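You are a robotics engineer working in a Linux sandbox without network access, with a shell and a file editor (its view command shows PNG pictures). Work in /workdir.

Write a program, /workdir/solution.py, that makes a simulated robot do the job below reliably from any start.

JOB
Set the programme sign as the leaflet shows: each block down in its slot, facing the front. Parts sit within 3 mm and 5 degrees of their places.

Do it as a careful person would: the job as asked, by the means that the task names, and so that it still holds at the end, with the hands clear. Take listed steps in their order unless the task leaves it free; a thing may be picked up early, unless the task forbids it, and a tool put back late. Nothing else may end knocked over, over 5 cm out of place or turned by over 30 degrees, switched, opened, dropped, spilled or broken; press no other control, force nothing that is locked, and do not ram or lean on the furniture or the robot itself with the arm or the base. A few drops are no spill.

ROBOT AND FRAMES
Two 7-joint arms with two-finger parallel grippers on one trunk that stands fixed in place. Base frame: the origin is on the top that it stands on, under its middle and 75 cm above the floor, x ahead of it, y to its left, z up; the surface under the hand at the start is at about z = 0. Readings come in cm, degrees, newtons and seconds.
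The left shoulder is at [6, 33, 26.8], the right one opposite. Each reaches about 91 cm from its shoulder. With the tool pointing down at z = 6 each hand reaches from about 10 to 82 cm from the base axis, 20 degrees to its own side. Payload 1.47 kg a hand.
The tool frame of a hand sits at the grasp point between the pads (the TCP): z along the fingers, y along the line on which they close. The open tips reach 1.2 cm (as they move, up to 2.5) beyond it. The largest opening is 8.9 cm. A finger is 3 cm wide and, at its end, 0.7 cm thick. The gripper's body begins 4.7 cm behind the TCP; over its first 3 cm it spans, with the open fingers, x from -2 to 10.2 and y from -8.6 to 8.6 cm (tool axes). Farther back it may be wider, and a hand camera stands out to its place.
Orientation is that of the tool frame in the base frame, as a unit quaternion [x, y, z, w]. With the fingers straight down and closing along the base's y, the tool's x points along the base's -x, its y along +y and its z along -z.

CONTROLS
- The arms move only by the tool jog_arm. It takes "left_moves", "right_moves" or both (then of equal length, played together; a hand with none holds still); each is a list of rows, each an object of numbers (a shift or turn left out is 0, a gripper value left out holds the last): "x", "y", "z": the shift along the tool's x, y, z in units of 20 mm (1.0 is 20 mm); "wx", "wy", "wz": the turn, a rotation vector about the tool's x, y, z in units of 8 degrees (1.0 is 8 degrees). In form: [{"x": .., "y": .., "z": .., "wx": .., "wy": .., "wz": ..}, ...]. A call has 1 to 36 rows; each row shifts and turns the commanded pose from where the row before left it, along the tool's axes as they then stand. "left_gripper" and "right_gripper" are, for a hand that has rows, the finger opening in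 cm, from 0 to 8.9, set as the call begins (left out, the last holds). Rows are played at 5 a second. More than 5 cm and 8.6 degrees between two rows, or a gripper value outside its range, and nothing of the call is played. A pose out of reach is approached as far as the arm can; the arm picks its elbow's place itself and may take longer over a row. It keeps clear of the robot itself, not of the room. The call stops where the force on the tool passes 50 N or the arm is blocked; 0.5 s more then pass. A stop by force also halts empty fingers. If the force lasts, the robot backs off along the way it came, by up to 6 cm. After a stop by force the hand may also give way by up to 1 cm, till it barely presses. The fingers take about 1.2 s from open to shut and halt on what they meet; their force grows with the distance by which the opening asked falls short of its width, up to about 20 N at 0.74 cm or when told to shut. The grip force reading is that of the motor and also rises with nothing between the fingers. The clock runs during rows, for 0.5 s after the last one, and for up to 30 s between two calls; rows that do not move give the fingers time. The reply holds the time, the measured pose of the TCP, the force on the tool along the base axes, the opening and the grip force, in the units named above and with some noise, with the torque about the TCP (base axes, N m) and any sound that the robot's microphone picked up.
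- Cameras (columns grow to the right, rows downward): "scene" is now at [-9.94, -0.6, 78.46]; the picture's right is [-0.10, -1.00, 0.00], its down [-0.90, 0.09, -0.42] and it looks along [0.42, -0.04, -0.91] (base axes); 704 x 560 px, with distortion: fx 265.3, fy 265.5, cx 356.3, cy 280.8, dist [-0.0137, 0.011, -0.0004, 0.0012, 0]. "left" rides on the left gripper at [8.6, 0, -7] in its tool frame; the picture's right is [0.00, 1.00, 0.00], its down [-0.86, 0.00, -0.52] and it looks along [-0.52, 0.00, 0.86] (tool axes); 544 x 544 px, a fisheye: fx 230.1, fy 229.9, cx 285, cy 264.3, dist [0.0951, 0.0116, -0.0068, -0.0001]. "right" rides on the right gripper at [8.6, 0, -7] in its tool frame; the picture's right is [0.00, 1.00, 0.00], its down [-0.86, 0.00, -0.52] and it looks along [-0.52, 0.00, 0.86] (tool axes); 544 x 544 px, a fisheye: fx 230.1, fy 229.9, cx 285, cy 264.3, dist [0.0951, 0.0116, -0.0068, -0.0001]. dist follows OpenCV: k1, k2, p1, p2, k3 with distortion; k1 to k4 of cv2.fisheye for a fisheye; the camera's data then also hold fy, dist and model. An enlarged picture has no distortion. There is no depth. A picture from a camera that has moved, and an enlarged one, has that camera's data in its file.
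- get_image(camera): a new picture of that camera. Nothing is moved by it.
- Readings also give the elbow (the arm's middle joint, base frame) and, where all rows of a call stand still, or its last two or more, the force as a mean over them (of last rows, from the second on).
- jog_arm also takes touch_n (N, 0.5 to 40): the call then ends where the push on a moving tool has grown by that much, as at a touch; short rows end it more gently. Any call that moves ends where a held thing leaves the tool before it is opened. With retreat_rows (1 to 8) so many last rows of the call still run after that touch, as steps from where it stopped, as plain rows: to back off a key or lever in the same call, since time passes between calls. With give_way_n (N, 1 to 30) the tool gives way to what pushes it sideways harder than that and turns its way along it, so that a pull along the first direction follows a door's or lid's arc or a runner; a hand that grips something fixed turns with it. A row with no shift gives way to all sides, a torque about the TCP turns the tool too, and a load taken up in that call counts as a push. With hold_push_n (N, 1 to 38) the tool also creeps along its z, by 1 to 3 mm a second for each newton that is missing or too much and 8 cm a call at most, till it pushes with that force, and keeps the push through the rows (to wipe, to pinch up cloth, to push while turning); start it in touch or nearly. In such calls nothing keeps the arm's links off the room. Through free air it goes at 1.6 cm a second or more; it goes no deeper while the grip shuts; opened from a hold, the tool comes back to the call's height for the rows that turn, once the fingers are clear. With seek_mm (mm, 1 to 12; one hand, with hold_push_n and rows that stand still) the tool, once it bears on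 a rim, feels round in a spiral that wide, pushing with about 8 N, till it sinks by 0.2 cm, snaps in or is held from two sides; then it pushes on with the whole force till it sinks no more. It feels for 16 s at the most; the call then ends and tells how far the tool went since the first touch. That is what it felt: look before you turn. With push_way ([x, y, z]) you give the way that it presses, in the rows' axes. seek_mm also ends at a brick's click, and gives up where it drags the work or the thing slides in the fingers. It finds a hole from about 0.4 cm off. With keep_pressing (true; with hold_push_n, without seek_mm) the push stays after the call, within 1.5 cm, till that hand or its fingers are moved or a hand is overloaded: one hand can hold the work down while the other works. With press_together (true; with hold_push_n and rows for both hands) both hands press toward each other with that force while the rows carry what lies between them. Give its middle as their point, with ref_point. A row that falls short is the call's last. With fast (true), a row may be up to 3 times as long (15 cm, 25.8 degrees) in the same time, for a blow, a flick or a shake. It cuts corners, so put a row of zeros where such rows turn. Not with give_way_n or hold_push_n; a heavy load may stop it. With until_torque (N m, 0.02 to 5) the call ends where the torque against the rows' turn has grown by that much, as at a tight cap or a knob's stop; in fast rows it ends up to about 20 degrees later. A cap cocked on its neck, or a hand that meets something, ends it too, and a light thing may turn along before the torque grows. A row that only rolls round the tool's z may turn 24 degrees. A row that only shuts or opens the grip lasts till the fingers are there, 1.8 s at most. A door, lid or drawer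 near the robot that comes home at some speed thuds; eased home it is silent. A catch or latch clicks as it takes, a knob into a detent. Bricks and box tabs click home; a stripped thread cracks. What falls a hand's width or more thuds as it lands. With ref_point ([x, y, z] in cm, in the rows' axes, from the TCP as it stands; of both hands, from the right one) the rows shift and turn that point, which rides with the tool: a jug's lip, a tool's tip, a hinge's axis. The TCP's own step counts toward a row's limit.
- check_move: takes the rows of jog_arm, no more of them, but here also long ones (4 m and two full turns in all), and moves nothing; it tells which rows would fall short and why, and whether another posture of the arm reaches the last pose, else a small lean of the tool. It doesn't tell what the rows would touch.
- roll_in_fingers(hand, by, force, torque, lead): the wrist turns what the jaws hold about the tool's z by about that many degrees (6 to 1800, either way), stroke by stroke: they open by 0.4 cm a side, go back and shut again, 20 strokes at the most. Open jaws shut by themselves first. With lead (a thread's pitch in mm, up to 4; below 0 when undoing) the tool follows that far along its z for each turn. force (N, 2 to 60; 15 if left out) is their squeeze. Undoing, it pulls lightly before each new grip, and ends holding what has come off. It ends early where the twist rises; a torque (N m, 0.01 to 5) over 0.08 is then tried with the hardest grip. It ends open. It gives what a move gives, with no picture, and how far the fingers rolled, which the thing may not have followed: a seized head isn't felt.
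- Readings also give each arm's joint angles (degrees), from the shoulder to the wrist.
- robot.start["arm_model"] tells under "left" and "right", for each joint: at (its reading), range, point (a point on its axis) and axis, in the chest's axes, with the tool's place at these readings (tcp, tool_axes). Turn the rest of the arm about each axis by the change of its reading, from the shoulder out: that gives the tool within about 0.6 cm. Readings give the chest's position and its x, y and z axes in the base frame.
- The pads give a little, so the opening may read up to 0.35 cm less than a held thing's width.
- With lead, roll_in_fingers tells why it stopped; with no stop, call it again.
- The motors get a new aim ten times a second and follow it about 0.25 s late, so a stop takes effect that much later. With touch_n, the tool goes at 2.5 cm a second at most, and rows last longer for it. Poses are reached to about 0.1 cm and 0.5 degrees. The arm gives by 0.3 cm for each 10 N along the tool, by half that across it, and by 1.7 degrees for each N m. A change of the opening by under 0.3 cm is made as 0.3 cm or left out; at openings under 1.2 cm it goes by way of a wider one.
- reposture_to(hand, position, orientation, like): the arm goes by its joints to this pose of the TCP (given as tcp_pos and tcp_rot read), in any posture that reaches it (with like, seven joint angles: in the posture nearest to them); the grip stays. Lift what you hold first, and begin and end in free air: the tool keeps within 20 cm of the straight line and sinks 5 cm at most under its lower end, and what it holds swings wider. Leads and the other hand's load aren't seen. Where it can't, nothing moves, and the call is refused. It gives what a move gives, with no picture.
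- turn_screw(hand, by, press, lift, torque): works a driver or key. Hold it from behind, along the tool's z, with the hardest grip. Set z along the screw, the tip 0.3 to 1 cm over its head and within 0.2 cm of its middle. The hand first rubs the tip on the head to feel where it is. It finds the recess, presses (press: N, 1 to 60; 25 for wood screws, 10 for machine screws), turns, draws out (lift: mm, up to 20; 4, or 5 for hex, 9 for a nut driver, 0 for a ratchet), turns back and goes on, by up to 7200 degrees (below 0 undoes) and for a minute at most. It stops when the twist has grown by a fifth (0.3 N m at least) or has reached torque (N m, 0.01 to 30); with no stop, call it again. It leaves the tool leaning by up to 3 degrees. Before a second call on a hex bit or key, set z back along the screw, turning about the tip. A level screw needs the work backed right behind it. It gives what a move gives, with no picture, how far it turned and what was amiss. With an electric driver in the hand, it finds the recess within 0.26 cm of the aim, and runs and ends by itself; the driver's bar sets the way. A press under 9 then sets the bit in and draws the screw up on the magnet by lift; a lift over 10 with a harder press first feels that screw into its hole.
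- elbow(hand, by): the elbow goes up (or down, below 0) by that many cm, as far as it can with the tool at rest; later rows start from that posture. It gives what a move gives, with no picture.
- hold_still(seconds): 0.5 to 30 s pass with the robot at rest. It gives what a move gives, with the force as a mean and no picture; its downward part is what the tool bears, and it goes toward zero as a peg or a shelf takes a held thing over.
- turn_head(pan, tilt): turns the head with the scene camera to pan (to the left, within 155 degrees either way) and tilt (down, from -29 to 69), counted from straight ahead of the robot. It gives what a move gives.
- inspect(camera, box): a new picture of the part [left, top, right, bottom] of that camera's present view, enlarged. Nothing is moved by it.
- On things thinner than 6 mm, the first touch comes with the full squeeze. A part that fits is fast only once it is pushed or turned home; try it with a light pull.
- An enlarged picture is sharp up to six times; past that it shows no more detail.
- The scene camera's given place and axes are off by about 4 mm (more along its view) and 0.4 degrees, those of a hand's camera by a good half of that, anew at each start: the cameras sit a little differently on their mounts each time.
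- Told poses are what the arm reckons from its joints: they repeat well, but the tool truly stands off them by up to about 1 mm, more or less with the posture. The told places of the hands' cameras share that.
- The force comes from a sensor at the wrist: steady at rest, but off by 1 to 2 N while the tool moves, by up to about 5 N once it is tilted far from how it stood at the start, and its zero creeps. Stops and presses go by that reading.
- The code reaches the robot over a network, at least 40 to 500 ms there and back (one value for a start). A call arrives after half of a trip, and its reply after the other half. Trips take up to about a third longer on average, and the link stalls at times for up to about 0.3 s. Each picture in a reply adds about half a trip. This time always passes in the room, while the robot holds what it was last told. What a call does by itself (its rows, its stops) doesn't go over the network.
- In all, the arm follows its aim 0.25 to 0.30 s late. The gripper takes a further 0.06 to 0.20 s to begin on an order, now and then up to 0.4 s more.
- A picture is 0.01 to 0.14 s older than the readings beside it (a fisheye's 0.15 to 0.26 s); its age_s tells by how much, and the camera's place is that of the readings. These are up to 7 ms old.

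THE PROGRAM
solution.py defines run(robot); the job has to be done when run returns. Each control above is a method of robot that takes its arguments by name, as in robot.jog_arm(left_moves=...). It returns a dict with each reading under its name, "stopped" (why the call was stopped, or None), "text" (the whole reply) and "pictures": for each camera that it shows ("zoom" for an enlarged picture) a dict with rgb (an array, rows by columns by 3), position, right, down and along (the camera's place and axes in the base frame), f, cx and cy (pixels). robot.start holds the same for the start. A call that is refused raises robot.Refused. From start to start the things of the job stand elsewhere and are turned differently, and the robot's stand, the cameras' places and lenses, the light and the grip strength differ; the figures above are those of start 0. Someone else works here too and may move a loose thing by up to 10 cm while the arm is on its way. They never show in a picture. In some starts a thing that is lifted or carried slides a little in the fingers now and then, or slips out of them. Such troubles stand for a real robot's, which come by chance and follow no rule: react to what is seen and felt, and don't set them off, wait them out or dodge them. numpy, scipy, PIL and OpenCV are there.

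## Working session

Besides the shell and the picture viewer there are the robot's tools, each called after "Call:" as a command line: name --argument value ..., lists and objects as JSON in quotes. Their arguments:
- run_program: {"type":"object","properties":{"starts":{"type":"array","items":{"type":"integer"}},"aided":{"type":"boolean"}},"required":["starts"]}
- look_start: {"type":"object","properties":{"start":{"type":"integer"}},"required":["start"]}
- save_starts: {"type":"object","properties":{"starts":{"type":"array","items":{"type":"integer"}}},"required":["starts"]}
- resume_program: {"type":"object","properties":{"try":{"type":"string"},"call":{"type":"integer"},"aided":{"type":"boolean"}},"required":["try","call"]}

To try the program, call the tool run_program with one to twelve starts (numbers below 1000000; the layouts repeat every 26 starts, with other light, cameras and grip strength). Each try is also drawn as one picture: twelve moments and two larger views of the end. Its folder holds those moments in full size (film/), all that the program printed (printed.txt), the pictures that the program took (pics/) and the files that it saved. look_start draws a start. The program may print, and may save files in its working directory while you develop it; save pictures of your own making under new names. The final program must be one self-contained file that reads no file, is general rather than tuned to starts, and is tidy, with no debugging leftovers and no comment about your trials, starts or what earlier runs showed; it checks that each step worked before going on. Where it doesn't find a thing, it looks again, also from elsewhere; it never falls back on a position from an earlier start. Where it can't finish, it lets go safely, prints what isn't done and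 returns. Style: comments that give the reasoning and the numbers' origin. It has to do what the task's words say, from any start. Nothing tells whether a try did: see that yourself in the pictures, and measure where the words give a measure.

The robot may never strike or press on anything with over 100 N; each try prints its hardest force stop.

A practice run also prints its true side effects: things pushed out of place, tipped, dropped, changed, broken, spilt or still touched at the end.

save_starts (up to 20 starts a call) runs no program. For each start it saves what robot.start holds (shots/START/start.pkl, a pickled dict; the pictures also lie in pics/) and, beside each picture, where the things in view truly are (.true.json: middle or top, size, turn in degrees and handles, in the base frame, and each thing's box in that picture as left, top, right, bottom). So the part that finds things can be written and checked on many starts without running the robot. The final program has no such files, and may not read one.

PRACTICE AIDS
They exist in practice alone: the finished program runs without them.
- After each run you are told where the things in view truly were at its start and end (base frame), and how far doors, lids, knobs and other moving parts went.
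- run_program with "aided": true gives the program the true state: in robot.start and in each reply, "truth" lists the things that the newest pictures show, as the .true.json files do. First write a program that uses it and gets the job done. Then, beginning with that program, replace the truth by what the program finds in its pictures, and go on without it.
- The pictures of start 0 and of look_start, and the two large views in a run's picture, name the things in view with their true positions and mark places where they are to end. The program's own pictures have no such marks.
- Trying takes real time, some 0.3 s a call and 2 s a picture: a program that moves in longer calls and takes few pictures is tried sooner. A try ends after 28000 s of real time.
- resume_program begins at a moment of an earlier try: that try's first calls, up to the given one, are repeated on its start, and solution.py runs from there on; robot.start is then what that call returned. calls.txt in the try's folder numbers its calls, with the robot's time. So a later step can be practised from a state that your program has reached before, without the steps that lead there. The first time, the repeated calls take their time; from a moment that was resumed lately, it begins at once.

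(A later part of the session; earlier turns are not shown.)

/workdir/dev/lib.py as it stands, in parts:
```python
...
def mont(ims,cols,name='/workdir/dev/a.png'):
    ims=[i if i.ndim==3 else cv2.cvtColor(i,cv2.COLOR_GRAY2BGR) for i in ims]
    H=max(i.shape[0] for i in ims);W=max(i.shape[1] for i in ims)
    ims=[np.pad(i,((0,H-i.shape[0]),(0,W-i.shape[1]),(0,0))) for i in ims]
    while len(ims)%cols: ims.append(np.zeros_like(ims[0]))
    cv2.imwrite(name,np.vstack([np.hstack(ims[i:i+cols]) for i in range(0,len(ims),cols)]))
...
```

View /workdir/dev/a.png

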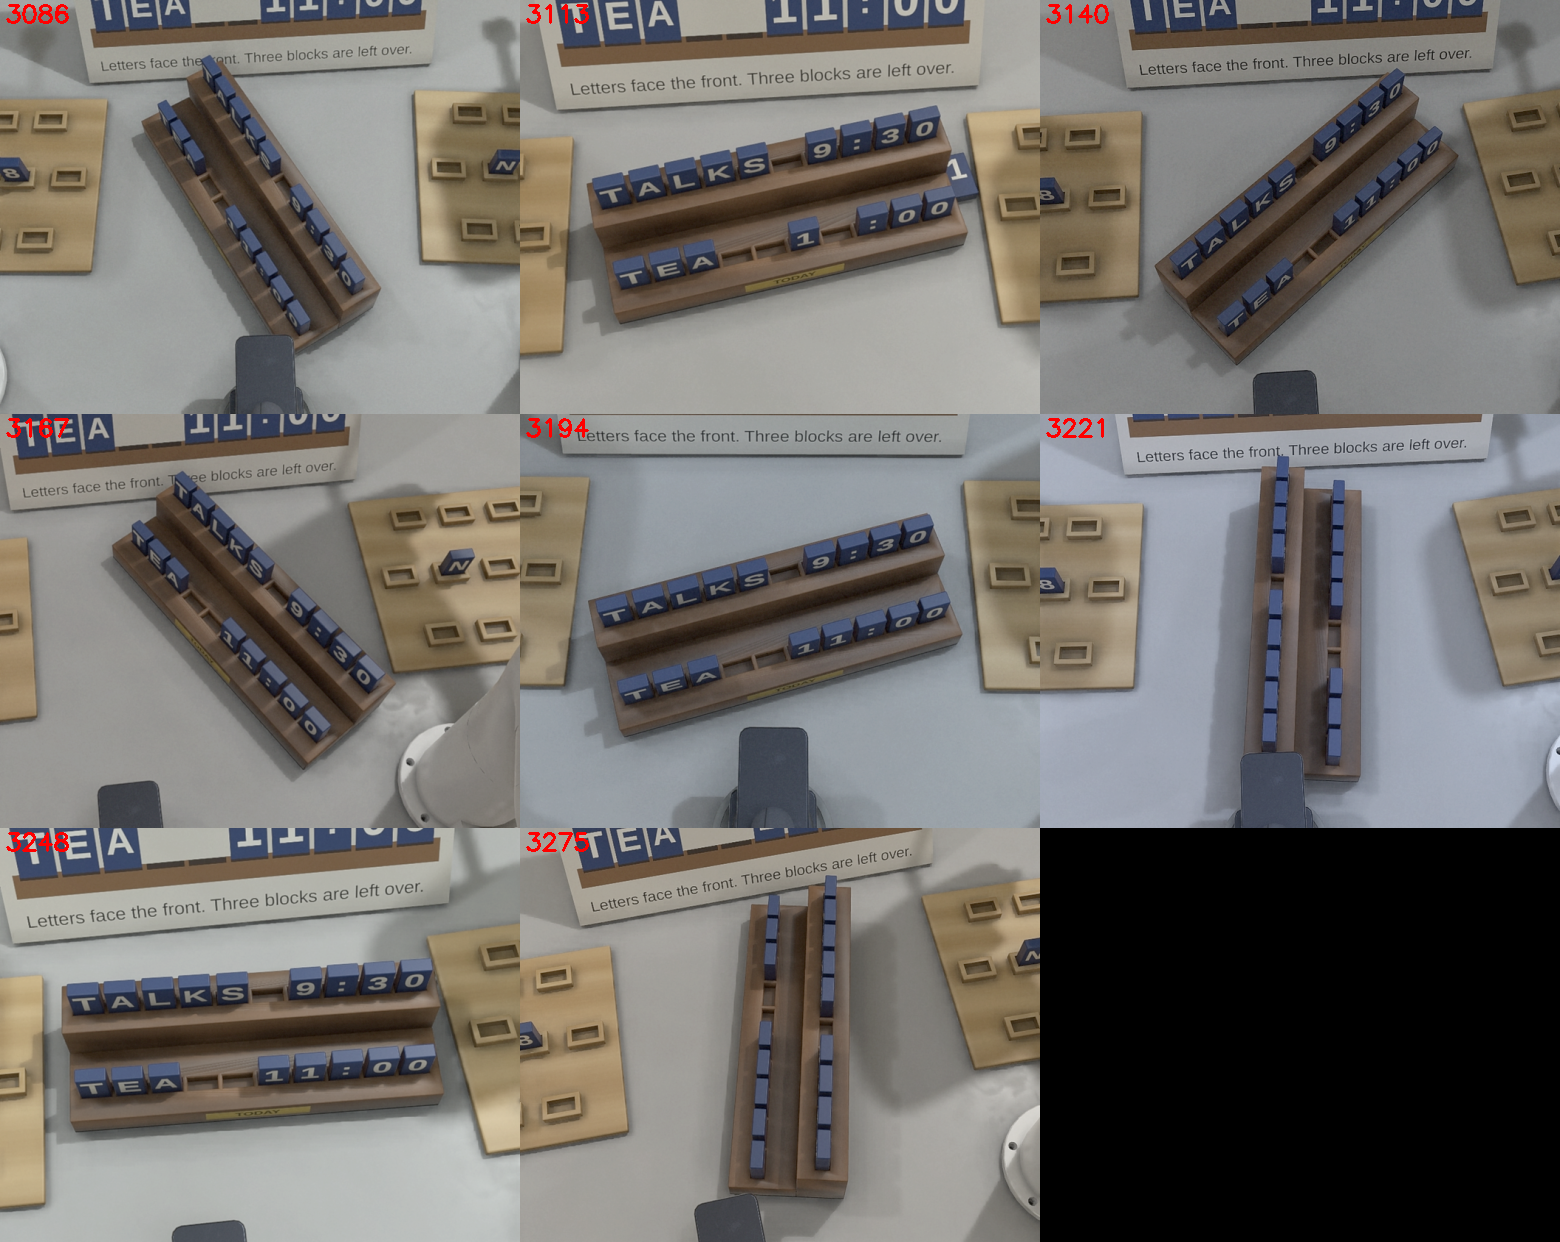

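View /workdir/runs/029_start3113/film.png

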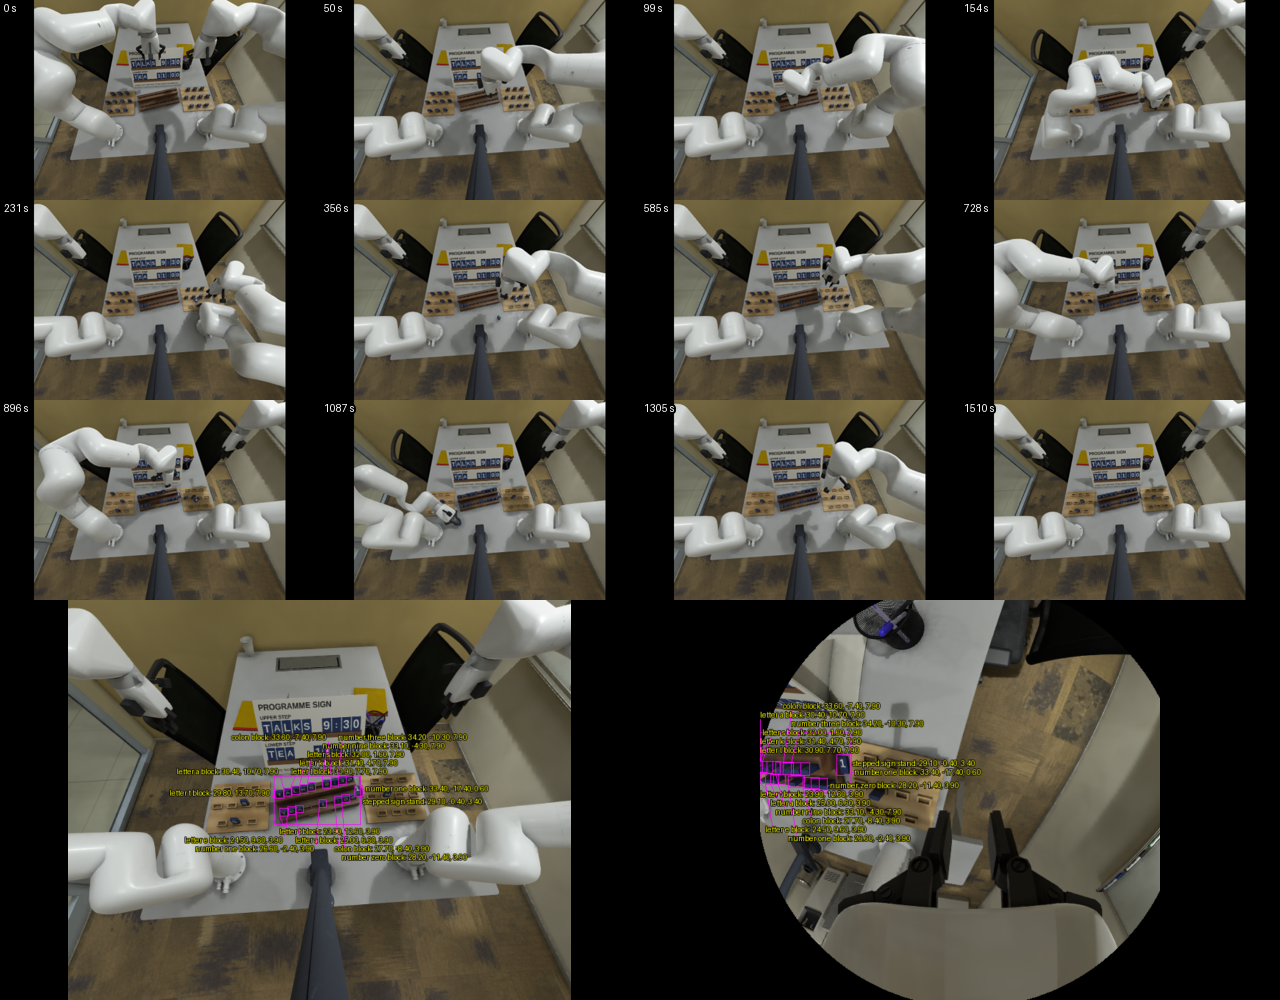

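```bash
cd /workdir; cat dev/sim.py; cat dev/lib.py; sed -n 1,400p src/d_arm.py
```

```text
# crude rigid-body drops over the true layouts, to try the planner offline
from lib import *
import json
from scipy.ndimage import map_coordinates
from multiprocessing import Pool
class R:
    class Refused(Exception): pass
KEY={'colon':':','number one':'1','number zero':'0','number nine':'9','number three':'3'}
def world(s):
    r=R(); r.start=pickle.load(open(f'/workdir/shots/{s}/start.pkl','rb'))
    T=json.load(open(glob.glob(f'/workdir/shots/{s}/**/*scene*.true.json',recursive=True)[0])); T=T if isinstance(T,list) else T['things']
    j=Job(r); j.stand=level(tpose([t for t in T if 'stand' in t['name']][0])); j.tiles={k:None for k in NAMES}
    try: j.leaflet=find_leaflet(View(r.start['pictures']['scene'],j.cast))
    except Surprise: j.leaflet=shift(42,0)@turn(z=-90)@turn(x=-30)
    for t in T:
        if 'block' not in t['name']: continue
        n=t['name'].replace(' block',''); ch=KEY.get(n,n[-1].upper())
        b=Block(tpose(t),t['centre'][2]>3,1); b.slots={k for k,v in NAMES.items() if v==ch}; b.examined=b.marked=True; j.blocks.append(b); j.note_pocket(b)
    trays=[]
    for side in (1,-1):
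        P=[p for p in j.pockets if p[1,3]*side>0]; a=level(P[0]); L=apply(inv(a),[p[:3,3] for p in P])
        trays.append(Box.spanning(a,(*(L.min(0)[:2]-(3.2,3.6)),0),(*(L.max(0)[:2]+(3.2,3.6)),BOARD)))
    grid=Relief.GROUND; g=np.min([Box(t.pose,t.half+(0,0,9)).gap(grid) for t in trays],0); j.ground=BOARD*(g<0)
    room=np.min([g,Box(stand_boxes(j.stand)[0].pose,np.r_[STAND+.8,9]).gap(grid),-apply(inv(level(j.leaflet)),grid)[...,1],grid[...,0]-3,Box.spanning(np.eye(4),(0,-6.6,-9),(11.3,6.6,9)).gap(grid)],0)
    room=np.minimum(room,23-abs(grid[...,1])); j.spots=[(a,min(b,6)) for a,b in zip(grid[room>3],room[room>3])]
    j.approach=lambda a,t:True
    for a in j.arms: a.can_follow=lambda p:True; a.move=a.jog=lambda *a,**k:None; a.feel=lambda t:1.0
    j.trays=trays
    return j
def state(s,k):
    j=world(s); order=sorted(NAMES)
    for slot in order[:k+1]:
        c=[b for b in j.blocks if slot in b.slots]; b=min(c,key=lambda b:distance(b.pose,j.stand@slot_pose(slot))) if c else None
        if b: j.blocks.remove(b)
        if slot!=order[k]: j.filled.add(slot)
    return j,order[k],b
def drops(s,k,N=6):
    j,slot,b=state(s,k); g=np.random.default_rng(s*100+k)
    if b is None: return []
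    solids=j.trays+j.others()+stand_boxes(j.stand,j.filled)+[j.sheet(),Box(shift(6,33,10),np.array([5.5,5.5,10])),Box(shift(6,-33,10),np.array([5.5,5.5,10])),TRUNK]
    rims=[pocket_box(p) for p in j.pockets]
    holes=[Box(j.stand@slot_pose(x),np.array([1.36,.66,2.3])) for x in itertools.product((0,1),range(10)) if x not in j.filled]+[Box(p,np.array([1.45,.75,2.3])) for p in j.pockets if all(distance(p,o.pose)>1 for o in j.blocks)]
    h=.2; o=np.array([0,-58,-1.]); F=np.broadcast_to(np.float32(np.arange(-1,16,h)),(280,580,85)).copy()
    def stamp(box,hole):
        c=box.corners(); lo=np.clip(((c.min(0)-1-o)/h).astype(int),0,F.shape); hi=np.clip(((c.max(0)+1-o)/h).astype(int)+1,0,F.shape)
        if (hi<=lo+1).any(): return
        sl=tuple(slice(a,b) for a,b in zip(lo,hi)); d=box.gap(lattice(*[o[i]+h*np.arange(lo[i],hi[i]) for i in range(3)]))
        F[sl]=np.maximum(F[sl],-d) if hole else np.minimum(F[sl],d)
    for x in solids+rims: stamp(x,0)
    for x in holes: stamp(x,1)
    seat=j.stand@slot_pose(slot); end=j.stand@shift(0,4.9*np.sign(slot[0]-.5)-STEPS[slot[0]][0])@slot_pose(slot)
    H=(10.2 if any(x[0] for x in j.filled) else 6.8)+1.2+2.3
    u=g.random(N); p=b.pose[:3,3]+(end-b.pose)[:3,3]*u[:,None]; p[:,2]=H
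    v=unit((end-b.pose)[:3,3]*(1,1,0))*g.uniform(5,20,(N,1)); w=g.normal(0,1.5,(N,3))
    dy=(heading(seat[:3,0])-heading(b.pose[:3,0])+180)%360-180
    Q=Rotation.from_euler('z',(heading(b.pose[:3,0])+dy*u)[:,None],degrees=True)
    pts=Box(np.eye(4),BLOCK).skin(.6); I=(BLOCK@BLOCK-BLOCK**2)/3; dt=4e-4
    for it in range(2600):
        M=Q.as_matrix(); r=np.einsum('nij,kj->nki',M,pts); X=(p[:,None]+r-o)/h
        d=map_coordinates(F,X.reshape(-1,3).T,order=1,mode='nearest').reshape(N,-1); f=np.zeros_like(r); c=d<0
        if c.any():
            x=X[c]; n=np.stack([map_coordinates(F,(x+e).T,order=1,mode='nearest')-map_coordinates(F,(x-e).T,order=1,mode='nearest') for e in .4*np.eye(3)],1); n/=norm(n,axis=1,keepdims=True)+1e-9
            cnt=np.maximum(c.sum(1),2)[np.nonzero(c)[0]]; vel=(v[:,None]+np.cross(w[:,None],r))[c]; vn=(vel*n).sum(1); fn=np.maximum(-d[c]*1.5e5-vn*300,0)/cnt
            vt=vel-vn[:,None]*n; sp=norm(vt,axis=1)+1e-9; f[c]=n*fn[:,None]-vt*(np.minimum(.7*fn,sp*500/cnt)/sp)[:,None]
        v+=dt*(f.sum(1)+(0,0,-981)); wb=np.einsum('nji,nj->ni',M,w); tb=np.einsum('nji,nj->ni',M,np.cross(r,f).sum(1))
        wb+=dt*(tb-np.cross(wb,I*wb))/I; w=np.einsum('nij,nj->ni',M,wb); p=p+dt*v; Q=Rotation.from_rotvec(w*dt)*Q
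    return [(s,k,frame(p[i]+(0,0,.01),Q[i].as_matrix())) for i in range(N) if norm(v[i])<2]
if __name__=='__main__':
    g=np.random.default_rng(0); jobs=[(s,int(k)) for s in range(26) for k in g.choice(17,2,replace=False)]
    D=sum(Pool(2).starmap(drops,jobs),[]); pickle.dump(D,open('drops.pkl','wb')); print(len(D))
import sys,glob,pickle,time
src=''.join(open(f).read() for f in sorted(glob.glob('/workdir/src/[a-y]_*.py')))
exec(compile(src,'solution','exec'))
np.set_printoptions(precision=2,suppress=True,linewidth=170)
def tpose(t): return shift(*t['centre'])@turn(z=t['yaw'])
def rpose(r,h): return frame(r[h+'_tcp_pos'],Rotation.from_quat(r[h+'_tcp_rot']).as_matrix())
def load11(s):
    log=pickle.load(open(f'/workdir/runs/011_start{s}/log.pkl','rb'))
    st=log[0][1]; cast={k:colour_cast(p['rgb']) for k,p in st['pictures'].items()}
    out=[]; r0=st; cam='scene'
    for t,r in log[1:]:
        if 'left_tcp_pos' in r: r0=r
        for k,p in r['pictures'].items():
            if k!='zoom': cam=k
            sc=hand_screens(rpose(r0,cam),r0[cam+"_grip_width"]) if cam!='scene' else ()
            v=View(p,cast[cam],screens=sc); v.cam=cam; v.zoom=k=='zoom'; v.r=r0; v.cast=cast[cam]
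            out.append(v)
    truth=[r['truth'] for t,r in log if r.get('truth')][0]
    return out,truth
def draw(view,boxes,im=None,col=(0,255,0),k=1):
    if im is None: im=cv2.resize(np.clip(view.rgb[:,:,::-1]*1.3,0,255).astype(np.uint8),None,fx=k,fy=k,interpolation=cv2.INTER_CUBIC)
    for b in boxes:
        c=b.corners()
        for i in range(8):
            for j in (1,2,4):
                if not i&j:
                    P=c[i]+np.linspace(0,1,9)[:,None]*(c[i|j]-c[i]); u,v,ok=view.pixels(P)
                    if ok.sum()>1: cv2.polylines(im,[np.int32(((np.c_[u,v][ok]+.5)*k-.5)*16)],False,col,1,cv2.LINE_AA,4)
    return im
def mont(ims,cols,name='/workdir/dev/a.png'):
    ims=[i if i.ndim==3 else cv2.cvtColor(i,cv2.COLOR_GRAY2BGR) for i in ims]
    H=max(i.shape[0] for i in ims);W=max(i.shape[1] for i in ims)
    ims=[np.pad(i,((0,H-i.shape[0]),(0,W-i.shape[1]),(0,0))) for i in ims]
    while len(ims)%cols: ims.append(np.zeros_like(ims[0]))
    cv2.imwrite(name,np.vstack([np.hstack(ims[i:i+cols]) for i in range(0,len(ims),cols)]))
S11=(3,7,15,16,18,23,35,46)
NAMES={(0,c):ch for c,ch in enumerate('TEA  11:00') if ch!=' '}; NAMES.update({(1,c):ch for c,ch in enumerate('TALKS 9:30') if ch!=' '})
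def nm(b): return ''.join(sorted({NAMES[s] for s in b.slots})) or ('?' if b.marked else '_')

# ---------------------------------------------------------------- the arms

HOVER = 5.6     # lifts a finger tip, or a held block's foot, clear of the blocks in the trays
SPARE = 1.6     # how much wider than a block the fingers open
STEEP = -0.45   # the tool's z is to point down by this much: it leans by little over 60 degrees at most
WRIST = Box(np.eye(4), np.full(3, 5.5)).skin(1.1)   # round the wrist's bend
STRETCH = 64.6  # the most from shoulder to wrist; at 64.9 the elbow is straight, and may pass over and lock
TOUCH = 4.0     # a touch; the force reading is off by up to 2 N while the tool moves
STILL = {'x': 0}    # a row that does not move


def enlarge(robot, camera, view, points):
    """An enlarged picture of the part of that camera's view that holds the points."""
    pixels = np.column_stack(view.pixels(points)[:2])
    size = np.array(view.rgb.shape[1::-1])
    half = size / 2 * np.clip(max(np.ptp(pixels, axis=0) / size), 1 / 6, 1)     # sharp up to six times
    middle = np.clip((pixels.min(0) + pixels.max(0)) / 2, half, size - half)
    box = [int(value) for value in (*(middle - half), *(middle + half))]
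    return robot.inspect(camera=camera, box=box)['pictures']['zoom']


class Arm:
    """One arm and its camera. Its moves are laid out round its own shoulder."""

    def __init__(self, robot, name):
        self.robot, self.name = robot, name
        self.side = 1 if name == 'left' else -1
        self.shoulder = np.array([6.0, 33.0 * self.side, 26.8])
        self.held = None        # the pose of the block that it holds, in the tool's frame
        self.note(robot.start)
        picture = robot.start['pictures'][name]
        self.cast = colour_cast(picture['rgb'])
        self.camera = View(picture, self.cast)
        self.mount = inv(self.tool) @ self.camera.pose
        self.correction = np.eye(4)

    def note(self, reply):
        axes = Rotation.from_quat(reply[self.name + '_tcp_rot']).as_matrix()
        self.tool = frame(reply[self.name + '_tcp_pos'], axes)
        self.opening = reply[self.name + '_grip_width']
        self.elbow = reply[self.name + '_elbow'][2]
        self.stopped, self.parked = reply['stopped'], False
        if self.held is not None and self.opening < BLOCK[1]:
            self.held = None
            raise Surprise('the block slipped out of the fingers')

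    def foresee(self, tool):
        """The camera's view from that pose of the tool, without its picture."""
        view = copy.copy(self.camera)
        view.pose = tool @ self.mount @ self.correction
        view.eye, view.screens = view.pose[:3, 3], hand_screens(tool, self.opening)
        return view

    def look(self, points=None):
        """A new picture, enlarged to the points if there are any."""
        if points is None:
            picture = self.robot.get_image(camera=self.name)['pictures'][self.name]
        else:
            picture = enlarge(self.robot, self.name, self.foresee(self.tool), points)
        return View(picture, self.cast, self.correction, hand_screens(self.tool, self.opening))

    def polar(self, tool):
        """Radius and azimuth about the shoulder, and the twist of the last joint."""
        way = (tool[:3, 3] - self.shoulder)[:2]
        return np.array([norm(way), heading(way), (heading(tool[:3, 1]) - heading(way) + 270) % 360 - 180])

    def from_polar(self, radius, azimuth, twist, height):
        return shift(*self.shoulder[:2]) @ turn(z=azimuth) @ shift(radius, 0, height) @ turn(z=twist) @ DOWN

    def wrist(self, tool):
        """The wrist's bend: by the arm model 24.7 behind the TCP and 7.6 off the tool's axis, towards the shoulder."""
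        return apply(tool, 7.6 * unit(apply(inv(tool), self.shoulder) * (1, 1, 0)) - 24.7 * UP)

    def stretch(self, tool):
        return norm(self.wrist(tool) - self.shoulder)

    def may_reach(self, tool, spare=0.0):
        """A quick guess, with so many cm to spare, that saves calls of check_move.

        The elbow's range lets the wrist come within 13.4 of the shoulder; near that the arm swings
        its elbow about and falls short. The last joint ends at 175 degrees. The back of the hand
        and the other arm's shoulder are each about 13 thick.
        """
        back = tool @ shift(z=-20)
        return (14.2 + spare < self.stretch(tool) < STRETCH - 0.8 - spare
                and max(abs(self.polar(tool)[2]), abs(self.polar(back)[2])) < 171 - 3 * spare
                and norm((back[:3, 3] - self.shoulder * (1, -1, 1))[:2]) > 13.5 + spare)

    def fits(self, tool, relief, narrow, wide, margin=0.1, spare=0.0):
        """Whether the arm may reach the pose, with room for wrist and hand while the fingers move so."""
        return (tool[2, 2] < STEEP and relief.clears_hand(tool, narrow, wide, margin) and self.may_reach(tool, spare)
                and relief.clears(self.wrist(tool) + WRIST))

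    def entry(self, tool):
        """The pose, high up and well short of the leaflet, from which the hand goes to that one."""
        radius, azimuth, twist = self.polar(tool)
        return self.from_polar(np.clip(radius, 24, 32), azimuth, twist, max(24, tool[2, 3]))

    def route(self, start, end, height):
        """Poses from above one pose to above the other, round the shoulder and within the twist's range."""
        ends = np.array([self.polar(start), self.polar(end)])
        leans = [inv(self.from_polar(*polar, pose[2, 3])) @ pose for polar, pose in zip(ends, (start, end))]
        ends[:, 0] = np.maximum(ends[:, 0], 23)
        poses = [self.from_polar(*(ends[0] + part * (ends[1] - ends[0])), height) @ leans[0]
                 @ turn(*part * turn_of(inv(leans[0]) @ leans[1])) for part in np.linspace(0, 1, 9)]
        return [at_height(start, height), *poses, at_height(end, height)]

    def rows(self, poses, length=4.0, turning=8.0):
        rows = []
        for start, end in zip([self.tool, *poses], poses):
            way, about = (inv(start) @ end)[:3, 3], turn_of(inv(start) @ end)
            count = int(max(norm(way) / length, norm(about) / turning)) + 1
            for i in range(count):
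                step = np.r_[apply(turn(*-about * i / count), way) / 2, about / 8] / count    # 2 cm, 8 degrees
                rows.append(dict(zip(('x', 'y', 'z', 'wx', 'wy', 'wz'), step.tolist())))
        return rows

    def can_follow(self, poses):
        if max(map(self.stretch, poses)) > STRETCH:
            return False
        reply = self.robot.check_move(**{self.name + '_moves': self.rows(poses, 200, 200)})
        return 'every row is in reach' in reply['text']

    def jog(self, rows, opening=None, **options):
        """Plays the rows, as many calls as it takes, unless one is stopped."""
        if opening is not None:
            options[self.name + '_gripper'] = float(opening)
        for first in range(0, len(rows), 36):
            self.note(self.robot.jog_arm(**{self.name + '_moves': rows[first:first + 36]}, **options))
            if self.stopped:
                break

    def move(self, poses, opening=None):
        """A move through free air. The two still rows let the arm, which lags, come to rest."""
        self.jog(self.rows(poses) + [STILL] * 2, opening)
        if not self.stopped and self.tool[2, 2] > -0.9 and self.elbow < 40:
            # With a leaning hand the elbow tends to sink, and the forearm would then reach down to the stand.
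            self.note(self.robot.elbow(hand=self.name, by=20))
        if self.stopped or distance(self.tool, poses[-1]) > 1.0:
            raise Surprise('the %s hand did not get through (%s)' % (self.name, self.stopped or 'it fell short'))

    def settle(self, tool):
        """A long move lands up to 1 mm off; a short one after it within 0.2 mm."""
        if distance(self.tool, tool) > 0.03 or angle(self.tool, tool) > 0.25:
            self.move([tool])

    def feel(self, tool):
        """Goes slowly to the pose or to a touch; returns how far above the pose it ended."""
        self.jog(self.rows([tool], 0.5) + [STILL], touch_n=TOUCH)
        return self.tool[2, 3] - tool[2, 3]

    def press(self, rows, force, **options):
        """Plays the rows while the tool pushes straight down with that force."""
        self.jog(rows, hold_push_n=force, push_way=(-self.tool[2, :3]).tolist(), **options)

    def set_fingers(self, opening):
        self.held = None
        self.jog([STILL] * 4, opening)

    def withdraw(self):
        """Straight up, and then in to the entry pose."""
        if self.tool[2, 3] < 22 or self.polar(self.tool)[0] > 44:
            lift = np.clip(20 - self.tool[2, 3], 0, HOVER + 1)
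            self.jog(self.rows([raised(self.tool, lift), self.entry(self.tool)]))

    def reposture(self, tool, like):
        self.withdraw()
        orientation = Rotation.from_matrix(tool[:3, :3]).as_quat().tolist()
        self.note(self.robot.reposture_to(hand=self.name, position=tool[:3, 3].tolist(), orientation=orientation,
                                          like=[float(joint) for joint in like]))

    def enter(self, tool):
        """Goes to the entry pose with the elbow up, whatever it drifted to in earlier moves."""
        entry = self.entry(tool)
        if distance(self.tool, entry) > 2 or angle(self.tool, entry) > 10:
            radius, azimuth, twist = self.polar(entry)
            self.reposture(entry, (-self.side * azimuth, 2.2 * (radius - 46), 0, 195 - 1.7 * radius, 0, 72,
                                   self.side * twist))

    def park(self):
        """Out to the side with the elbow outwards, where it hides least from the head camera."""
        if not self.parked:
            self.reposture(self.from_polar(42.5, 19 * self.side, -35 * self.side, 29), (75, -45, -68, 112, -41, 92, 0))
            self.parked = True


def width_in(grip):
    """The block's size between the pads. A grip is the tool's pose in the block's frame."""
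    return 2 * BLOCK[abs(grip[:3, 1]).argmax()]


def can_insert(grip):
    """A block goes into its slot only when held by its faces, the hand no more than 45 degrees from plumb."""
    return abs(grip[1, 1]) > 0.9 and grip[2, 2] < -0.69


def grips(pose):
    """Ways to hold a block that lies so, the least awkward first, each with its cost."""
    found = []
    for axis, sign in itertools.product(range(3), (1, -1)):
        closing = sign * pose[:3, axis]
        if abs(closing[2]) > 0.72:
            continue
        down = unit(closing * closing[2] - UP)
        plumb = frame(pose[:3, 3], np.column_stack([np.cross(closing, down), closing, down]))
        below = abs(down @ pose[:3, :3]) @ BLOCK
        deepest = min(below - 0.2, 2.6 - below)     # clear of the ground, and of a pocket's or slot's rim
        face = apply(pose, lattice(*[0 if i == axis else np.arange(0.1 - h, h, 0.2) for i, h in enumerate(BLOCK)]))
        for tilt, aside, shallow in itertools.product(
                range(-60, 61, 15), (0, -0.45, 0.45, -0.9, 0.9, -1.5, 1.5, -2.2, 2.2), (0, 0.3, 0.6, 1.0, 1.6)):
            tip = deepest - shallow - 1.5 * abs(np.sin(np.radians(tilt)))   # a finger's corner goes deepest
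            tool = plumb @ shift(aside, 0, tip) @ turn(y=tilt) @ shift(z=-2.5)
            local = apply(inv(tool), face)
            touched = face[(abs(local[..., 0]) < 1.5) & (abs(local[..., 2] - 0.5) < 2)]
            if len(touched) * 0.2 ** 2 > 0.55:      # cm2 under a pad
                cost = (abs(tilt) / 15 + 2 * (axis != 1) + abs(aside) + 25 / len(touched)
                        + abs((touched.mean(0) - pose[:3, 3]) @ plumb[:3, 0]))
                found.append((cost, inv(pose) @ tool))
    return sorted(found, key=lambda way: way[0])


TABLE = Relief()
STANDING = shift(z=BLOCK[2])
LYING = [shift(z=BLOCK[0]) @ turn(y=by) for by in (90, -90)] + [shift(z=BLOCK[1]) @ turn(x=by) for by in (-90, 90)]
PLUMB = [shift(z=BLOCK[2]) @ turn(z=yaw) @ DOWN for yaw in (0, 180)]    # the usual grips


def above_table(pose, grip):
    tool = pose @ grip
    return tool[2, 2] < STEEP and TABLE.clears_hand(tool, width_in(grip), width_in(grip) + 1)


def righting_grips(lying):
    """For each lean of the hand, the best grip by which a block that lies so can be stood up."""
    found = {}
    for _, grip in grips(lying):
        if above_table(lying, grip) and above_table(STANDING, grip):
            found.setdefault(tuple(grip[:3, :3].round(1).flat), grip)
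    return list(found.values())
```

```bash
cd /workdir; ls runs/029_start3113/pics/*.png | sed 's/.*\///' | sort -n | tail -90 | tr '\n' ' '; echo; awk '{print $1,$2,$4}' runs/029_start3113/calls.txt | sed -n 690,950p | awk '{printf "%s:%s ", $1, substr($3,1,4)} END {print ""}'
```

```text
563_zoom.png 569_right.png 570_zoom.png 581_zoom.png 589_zoom.png 596_left.png 597_zoom.png 607_zoom.png 615_zoom.png 622_right.png 623_zoom.png 632_zoom.png 639_zoom.png 646_left.png 647_zoom.png 657_zoom.png 664_zoom.png 671_right.png 672_zoom.png 681_zoom.png 689_zoom.png 696_left.png 697_zoom.png 707_zoom.png 710_scene.png 711_zoom.png 712_zoom.png 713_zoom.png 717_zoom.png 722_zoom.png 727_zoom.png 732_zoom.png 740_zoom.png 759_zoom.png 776_left.png 782_right.png 790_left.png 796_right.png 802_left.png 809_right.png 815_zoom.png 820_zoom.png 826_zoom.png 831_zoom.png 837_zoom.png 842_zoom.png 850_zoom.png 857_right.png 858_zoom.png 868_zoom.png 871_scene.png 872_zoom.png 873_zoom.png 874_zoom.png 878_zoom.png 883_zoom.png 889_left.png 895_right.png 903_left.png 909_right.png 916_left.png 922_right.png 927_zoom.png 932_zoom.png 938_zoom.png 943_zoom.png 948_zoom.png 953_zoom.png 956_scene.png 957_zoom.png 958_zoom.png 959_zoom.png 963_zoom.png 968_zoom.png 974_left.png 980_right.png 986_left.png 992_right.png 999_left.png 1005_right.png 1011_zoom.png 1016_zoom.png 1022_zoom.png 1027_zoom.png 1033_zoom.png 1038_zoom.png 1041_scene.png 1042_zoom.png 1043_zoom.png 1044_zoom.png 
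690:jog_ 691:jog_ 692:chec 693:jog_ 694:jog_ 695:jog_ 696:jog_ 697:jog_ 698:jog_ 699:jog_ 700:repo 701:chec 702:chec 703:chec 704:chec 705:jog_ 706:insp 707:jog_ 708:jog_ 709:jog_ 710:jog_ 711:chec 712:jog_ 713:jog_ 714:jog_ 715:jog_ 716:jog_ 717:jog_ 718:jog_ 719:repo 720:chec 721:jog_ 722:get_ 723:jog_ 724:repo 725:repo 726:chec 727:jog_ 728:get_ 729:jog_ 730:repo 731:repo 732:chec 733:repo 734:chec 735:jog_ 736:get_ 737:jog_ 738:repo 739:repo 740:chec 741:jog_ 742:get_ 743:jog_ 744:repo 745:repo 746:chec 747:jog_ 748:get_ 749:jog_ 750:repo 751:repo 752:chec 753:jog_ 754:get_ 755:jog_ 756:repo 757:repo 758:chec 759:jog_ 760:insp 761:jog_ 762:repo 763:chec 764:jog_ 765:insp 766:jog_ 767:repo 768:repo 769:chec 770:jog_ 771:insp 772:jog_ 773:repo 774:chec 775:jog_ 776:insp 777:jog_ 778:repo 779:repo 780:chec 781:jog_ 782:insp 783:jog_ 784:repo 785:chec 786:jog_ 787:insp 788:jog_ 789:repo 790:repo 791:chec 792:chec 793:jog_ 794:insp 795:jog_ 796:jog_ 797:jog_ 798:jog_ 799:chec 800:jog_ 801:get_ 802:insp 803:chec 804:jog_ 805:jog_ 806:jog_ 807:jog_ 808:jog_ 809:jog_ 810:jog_ 811:jog_ 812:insp 813:jog_ 814:repo 815:get_ 816:insp 817:insp 818:insp 819:repo 820:chec 821:jog_ 822:insp 823:jog_ 824:repo 825:chec 826:jog_ 827:insp 828:jog_ 829:repo 830:repo 831:chec 832:jog_ 833:get_ 834:jog_ 835:repo 836:repo 837:chec 838:jog_ 839:get_ 840:jog_ 841:repo 842:repo 843:chec 844:repo 845:chec 846:jog_ 847:get_ 848:jog_ 849:repo 850:repo 851:chec 852:jog_ 853:get_ 854:jog_ 855:repo 856:repo 857:chec 858:jog_ 859:get_ 860:jog_ 861:repo 862:repo 863:chec 864:jog_ 865:get_ 866:jog_ 867:repo 868:chec 869:jog_ 870:insp 871:jog_ 872:repo 873:chec 874:jog_ 875:insp 876:jog_ 877:repo 878:repo 879:chec 880:jog_ 881:insp 882:jog_ 883:repo 884:chec 885:jog_ 886:insp 887:jog_ 888:repo 889:chec 890:jog_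 891:insp 892:jog_ 893:repo 894:chec 895:jog_ 896:insp 897:jog_ 898:repo 899:get_ 900:insp 901:insp 902:insp 903:repo 904:chec 905:jog_ 906:insp 907:jog_ 908:repo 909:chec 910:jog_ 911:insp 912:jog_ 913:repo 914:repo 915:chec 916:jog_ 917:get_ 918:jog_ 919:repo 920:repo 921:chec 922:jog_ 923:get_ 924:jog_ 925:repo 926:repo 927:chec 928:jog_ 929:get_ 930:jog_ 931:repo 932:repo 933:chec 934:jog_ 935:get_ 936:jog_ 937:repo 938:repo 939:chec 940:jog_ 941:get_ 942:jog_ 943:repo 944:repo 945:chec 946:jog_ 947:get_ 948:jog_ 949:repo 950:repo 
```

```bash
cd /workdir/dev; export OMP_NUM_THREADS=1; python3 - <<'E'
from lib import *
d='../runs/029_start3113/pics/'
ims=[]
for n in ['710_scene','711_zoom','713_zoom','717_zoom','722_zoom','727_zoom','732_zoom','740_zoom','759_zoom','878_zoom','883_zoom','963_zoom']:
    im=cv2.imread(d+n+'.png'); im=cv2.resize(im,(400,int(400*im.shape[0]/im.shape[1])),interpolation=cv2.INTER_AREA); im=np.uint8(255*(im/255)**.7)
    cv2.putText(im,n,(5,22),0,.7,(0,0,255),2); ims.append(im)
mont(ims,4)
E
```

```text
(no output)
```

View /workdir/dev/a.png

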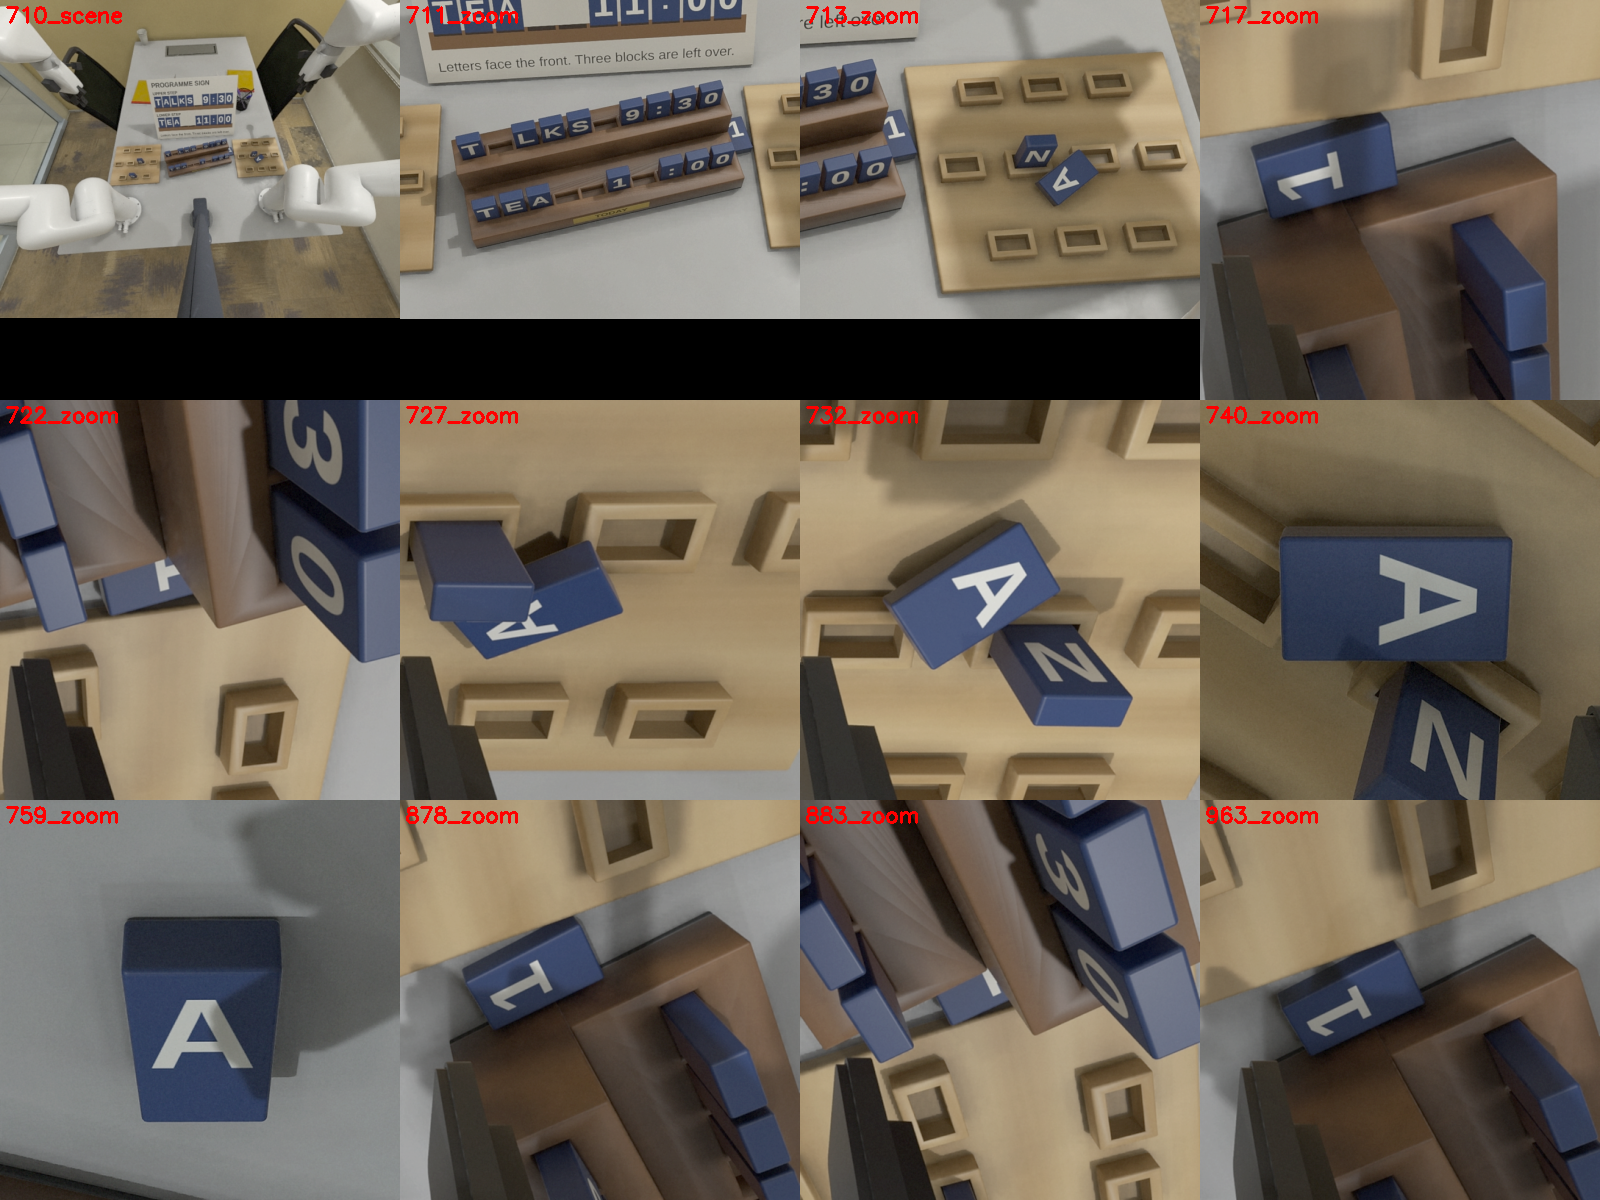

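```bash
cd /workdir; cat src/a_geometry.py; grep -n "class Relief" -A75 src/c_things.py; grep -n "^def \|^class \|^[A-Z_]* = " src/c_things.py; cat runs/029_start3113/pics/963_zoom.json
```

```text
"""Sets the programme sign as the leaflet shows it.

The head camera finds the stand, the leaflet and the blocks. A block is told by comparing its
face with the leaflet's tiles, so neither the text nor the font is built in. Each block is then
measured again by a hand camera, taken by its faces, and felt into its slot. A block that can't
go straight there (it lies, has slid in the fingers, or no one grip reaches both places) is first
stood up on the bare table. Whatever comes as a surprise leads to a new look at the whole table.

Lengths are in cm, angles in degrees, forces in N. A pose is a 4 x 4 matrix in the base frame.
Block, stand and leaflet all have x along the reading direction, y to the back and z up.
"""
import contextlib
import copy
import functools
import itertools
from collections import Counter, namedtuple

import cv2
import numpy as np
from numpy.linalg import inv, norm
from scipy.ndimage import binary_fill_holes, gaussian_filter1d
from scipy.optimize import least_squares
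from scipy.spatial.transform import Rotation

# The things' own sizes, measured in enlarged pictures.
BLOCK = np.array([1.3, 0.6, 2.3])       # half sizes of a block
ROUNDING = 0.08                         # radius of its edges
STAND = np.array([16.0, 5.5])           # half length and half depth of the stand
RISER = 0.95                            # y where its upper step begins
STEPS = ((-2.77, 2.8), (3.21, 6.8))     # y of the slots and height, for lower and upper step
RIM = 0.17                              # the steps' edges are rounded, and show that much below the top
COLUMNS, PITCH = 10, 3.05               # slots in a step, and their spacing
SLOT = np.array([1.36, 0.66])           # half sizes of a slot's mouth
DEPTH = 1.2                             # of a slot, and of a pocket in the trays
POCKET = np.array([1.95, 1.25])         # half outer sizes of a pocket
BOARD = 0.9                             # thickness of a tray
SHEET = np.array([21.0, 29.7])          # half width and height of the leaflet (A3)
BARS, BAR = (5.8, 16.15), 19.8          # heights of its two brown bars, and their half length
TILE_RISE, TILE_PITCH = 3.45, 3.875     # a tile's middle above its bar, and the tiles' spacing

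UP = np.array([0.0, 0.0, 1.0])
DOWN = np.diag([1.0, -1.0, -1.0, 1.0])  # a tool that points down, its camera towards +x
CORNERS = np.array(list(itertools.product((-1, 1), repeat=3)), float)


class Surprise(Exception):
    """The world is not as it was last seen, or a step did not work."""


# ---------------------------------------------------------------- geometry

def frame(position=(0, 0, 0), axes=np.eye(3)):
    pose = np.eye(4)
    pose[:3, :3], pose[:3, 3] = axes, position
    return pose


def shift(x=0.0, y=0.0, z=0.0):
    return frame((x, y, z))


def turn(x=0.0, y=0.0, z=0.0):
    """The turn by a rotation vector."""
    return frame(axes=Rotation.from_rotvec((x, y, z), degrees=True).as_matrix())


def nudge(six):
    return shift(*six[:3]) @ turn(*six[3:])


def turn_of(pose):
    return Rotation.from_matrix(pose[:3, :3]).as_rotvec(degrees=True)


def heading(vector):
    return np.degrees(np.arctan2(vector[1], vector[0]))


def level(pose, height=0.0):
    """The pose set upright at that height."""
    return shift(*pose[:2, 3], height) @ turn(z=heading(pose[:3, 0]))


def raised(pose, by):
    return shift(z=by) @ pose


def at_height(pose, height):
    return raised(pose, height - pose[2, 3])


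def apply(pose, points):
    return np.asarray(points) @ pose[:3, :3].T + pose[:3, 3]


def unit(vectors):
    return vectors / norm(vectors, axis=-1, keepdims=True)


def distance(a, b):
    return norm(a[:3, 3] - b[:3, 3])


def angle(a, b):
    return norm(turn_of(inv(a) @ b))


def lattice(xs, ys, zs):
    return np.stack(np.meshgrid(xs, ys, zs, indexing='ij'), -1).squeeze()


class Box(namedtuple('Box', 'pose half')):
    @classmethod
    def spanning(cls, pose, low, high):
        low, high = np.array(low, float), np.array(high, float)
        return cls(pose @ shift(*(low + high) / 2), abs(high - low) / 2)

    def corners(self):
        return apply(self.pose, CORNERS * self.half)

    def skin(self, spacing):
        """Points on its faces."""
        points = lattice(*[np.linspace(-h, h, int(2 * h / spacing) + 2) for h in self.half])
        return apply(self.pose, points[(abs(points) >= self.half - 1e-6).any(-1)])

    def gap(self, points):
        """How far outside the points lie (below 0: inside)."""
        beyond = abs(apply(inv(self.pose), points)) - self.half
        return norm(np.maximum(beyond, 0), axis=-1) + np.minimum(beyond.max(-1), 0)

    def hides(self, points, eye):
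        """Whether the line of sight passes through the box; its own faces stay in view."""
        back, half = inv(self.pose), self.half - 0.02
        start = apply(back, eye)
        way = apply(back, points) - start + 1e-9
        a, b = (-half - start) / way, (half - start) / way
        enter, leave = np.minimum(a, b).max(-1), np.maximum(a, b).min(-1)
        return (0 < enter) & (enter < np.minimum(leave, 1))


def slot_pose(slot):
    """Where a seated block is, in the stand's frame. A slot is (step, column)."""
    y, top = STEPS[slot[0]]
    return shift((slot[1] - (COLUMNS - 1) / 2) * PITCH, y, top - DEPTH + BLOCK[2])


def stand_boxes(pose, filled=(), grown=0.0):
    """The two steps, and the blocks in the filled slots."""
    return ([Box.spanning(pose, (-STAND[0], front, 0), (*STAND, top))
             for front, (_, top) in zip((-STAND[1], RISER), STEPS)]
            + [Box(pose @ slot_pose(slot), BLOCK + grown) for slot in filled])


def pocket_box(pose):
    """The pocket round the foot of a block."""
    return Box.spanning(pose, (*-POCKET, -BLOCK[2]), (*POCKET, DEPTH - BLOCK[2]))


def hand_parts(narrow, wide):
    """Low and high corners, in the tool's frame, of the hand's half on the side of +y.

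    First a finger from its tip to its lever, as it sweeps between the two openings; then palm, body,
    camera and wrist. All are measured in pictures of the hand.
    """
    finger = [((-1.5, narrow / 2, near), (1.5, wide / 2 + thick, far)) for near, far, thick in
              ((1.3, 2.5, 0.7), (-1.5, 1.3, 1.35), (-3, -1.5, 2.6), (-4, -3, 3.8), (-7.7, -4, 4.8))]
    return np.array(finger + [((-2, 0, -7.7), (3.2, 5.2, -4.7)), ((-5.8, 0, -14), (3.5, 5.2, -7.7)),
                              ((3.5, 0, -13), (11, 1.8, -6.3)), ((-5.5, 0, -30), (5.5, 5.5, -14))])


def hand_screens(tool, opening):
    """The parts of a hand that its own camera sees."""
    return [Box.spanning(tool, low * (1, side, 1), high * (1, side, 1))
            for low, high in hand_parts(opening, opening)[:6] for side in (-1, 1)]


@functools.lru_cache(None)
def hand_skin(narrow, wide, margin):
    """Points that far outside the fingers, and farther outside the parts whose shape is known less well."""
    boxes = [Box.spanning(np.eye(4), *part) for part in hand_parts(narrow, wide)]
    half = np.concatenate([Box(box.pose, box.half + margin + extra).skin(0.4 + 1.4 * extra)
                           for box, extra in zip(boxes, (0, 0, 0, 0.2, 0.2, 0.3, 0.3, 0.5, 0.5))])
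    return np.r_[half, half * (1, -1, 1)]


class Relief:
    """How high things stand over the table. What is clear of it has a free way down, too."""
    GROUND = lattice(np.arange(-20, 80, 0.5), np.arange(-70, 70, 0.5), 0)
    CELL = 0.1

    def __init__(self, boxes=(), ground=np.zeros(GROUND.shape[:2])):
        self.top = cv2.resize(np.float32(ground), None, fx=0.5 / self.CELL, fy=0.5 / self.CELL,
                              interpolation=cv2.INTER_NEAREST)
        for corners in sorted((box.corners() for box in boxes), key=lambda corners: corners[:, 2].max()):
            cv2.fillConvexPoly(self.top, cv2.convexHull(self.cells(corners)[:, ::-1]), corners[:, 2].max())

    def cells(self, points):
        return np.int32((points[:, :2] - self.GROUND[0, 0, :2] + 0.25) / self.CELL)

    def clears(self, points):
        cells = np.ravel_multi_index(self.cells(points).T, self.top.shape, mode='clip')
        return (points[:, 2] > self.top.take(cells)).all()

    def clears_hand(self, tool, narrow, wide, margin=0.1):
        skin = hand_skin(round(narrow, 1), round(wide, 1), margin)
        return all(self.clears(apply(tool, skin[::step])) for step in (23, 1))  # a sample first, for speed
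4:def search_stand(view, filled=(), screens=()):
23:def fit_stand(view, guesses, filled=(), screens=()):
32:def solve_mount(views, stands):
51:def find_leaflet(view):
75:def sheet_grid(pose, half_width, half_height, step):
81:def trace_glyph(view, grid):
99:MATCH = 0.95    # a glyph correlates with its tile by 0.97 or more, look-alikes (5 and S) by 0.91
102:def likeness(glyph, tile):
106:def read_leaflet(view, pose):
119:RESTING = (0.5, 0.5, 0.02, 0.3, 0.3, 8)     # slack of a block whose height and lean are known
122:class Block:
155:def blue_patches(view, centre, radius, screens):
163:def blue_near(view, point, screens):
169:def best_block(views, guesses, slack, screens):
180:def block_from_one_view(view, point, screens):
200:def crossing(eyes, points):
206:def block_from_views(views, middles, screens, seats):
222:def block_in_hand(view, tool, held):
{"position": [35.24, -30.29, 19.33], "right": [-0.9232, 0.3842, 0.0054], "down": [0.3313, 0.7889, 0.5177], "along": [0.1947, 0.4797, -0.8556], "f": 800.9, "cx": -41.9, "cy": 277.1, "age_s": 0.23}
```

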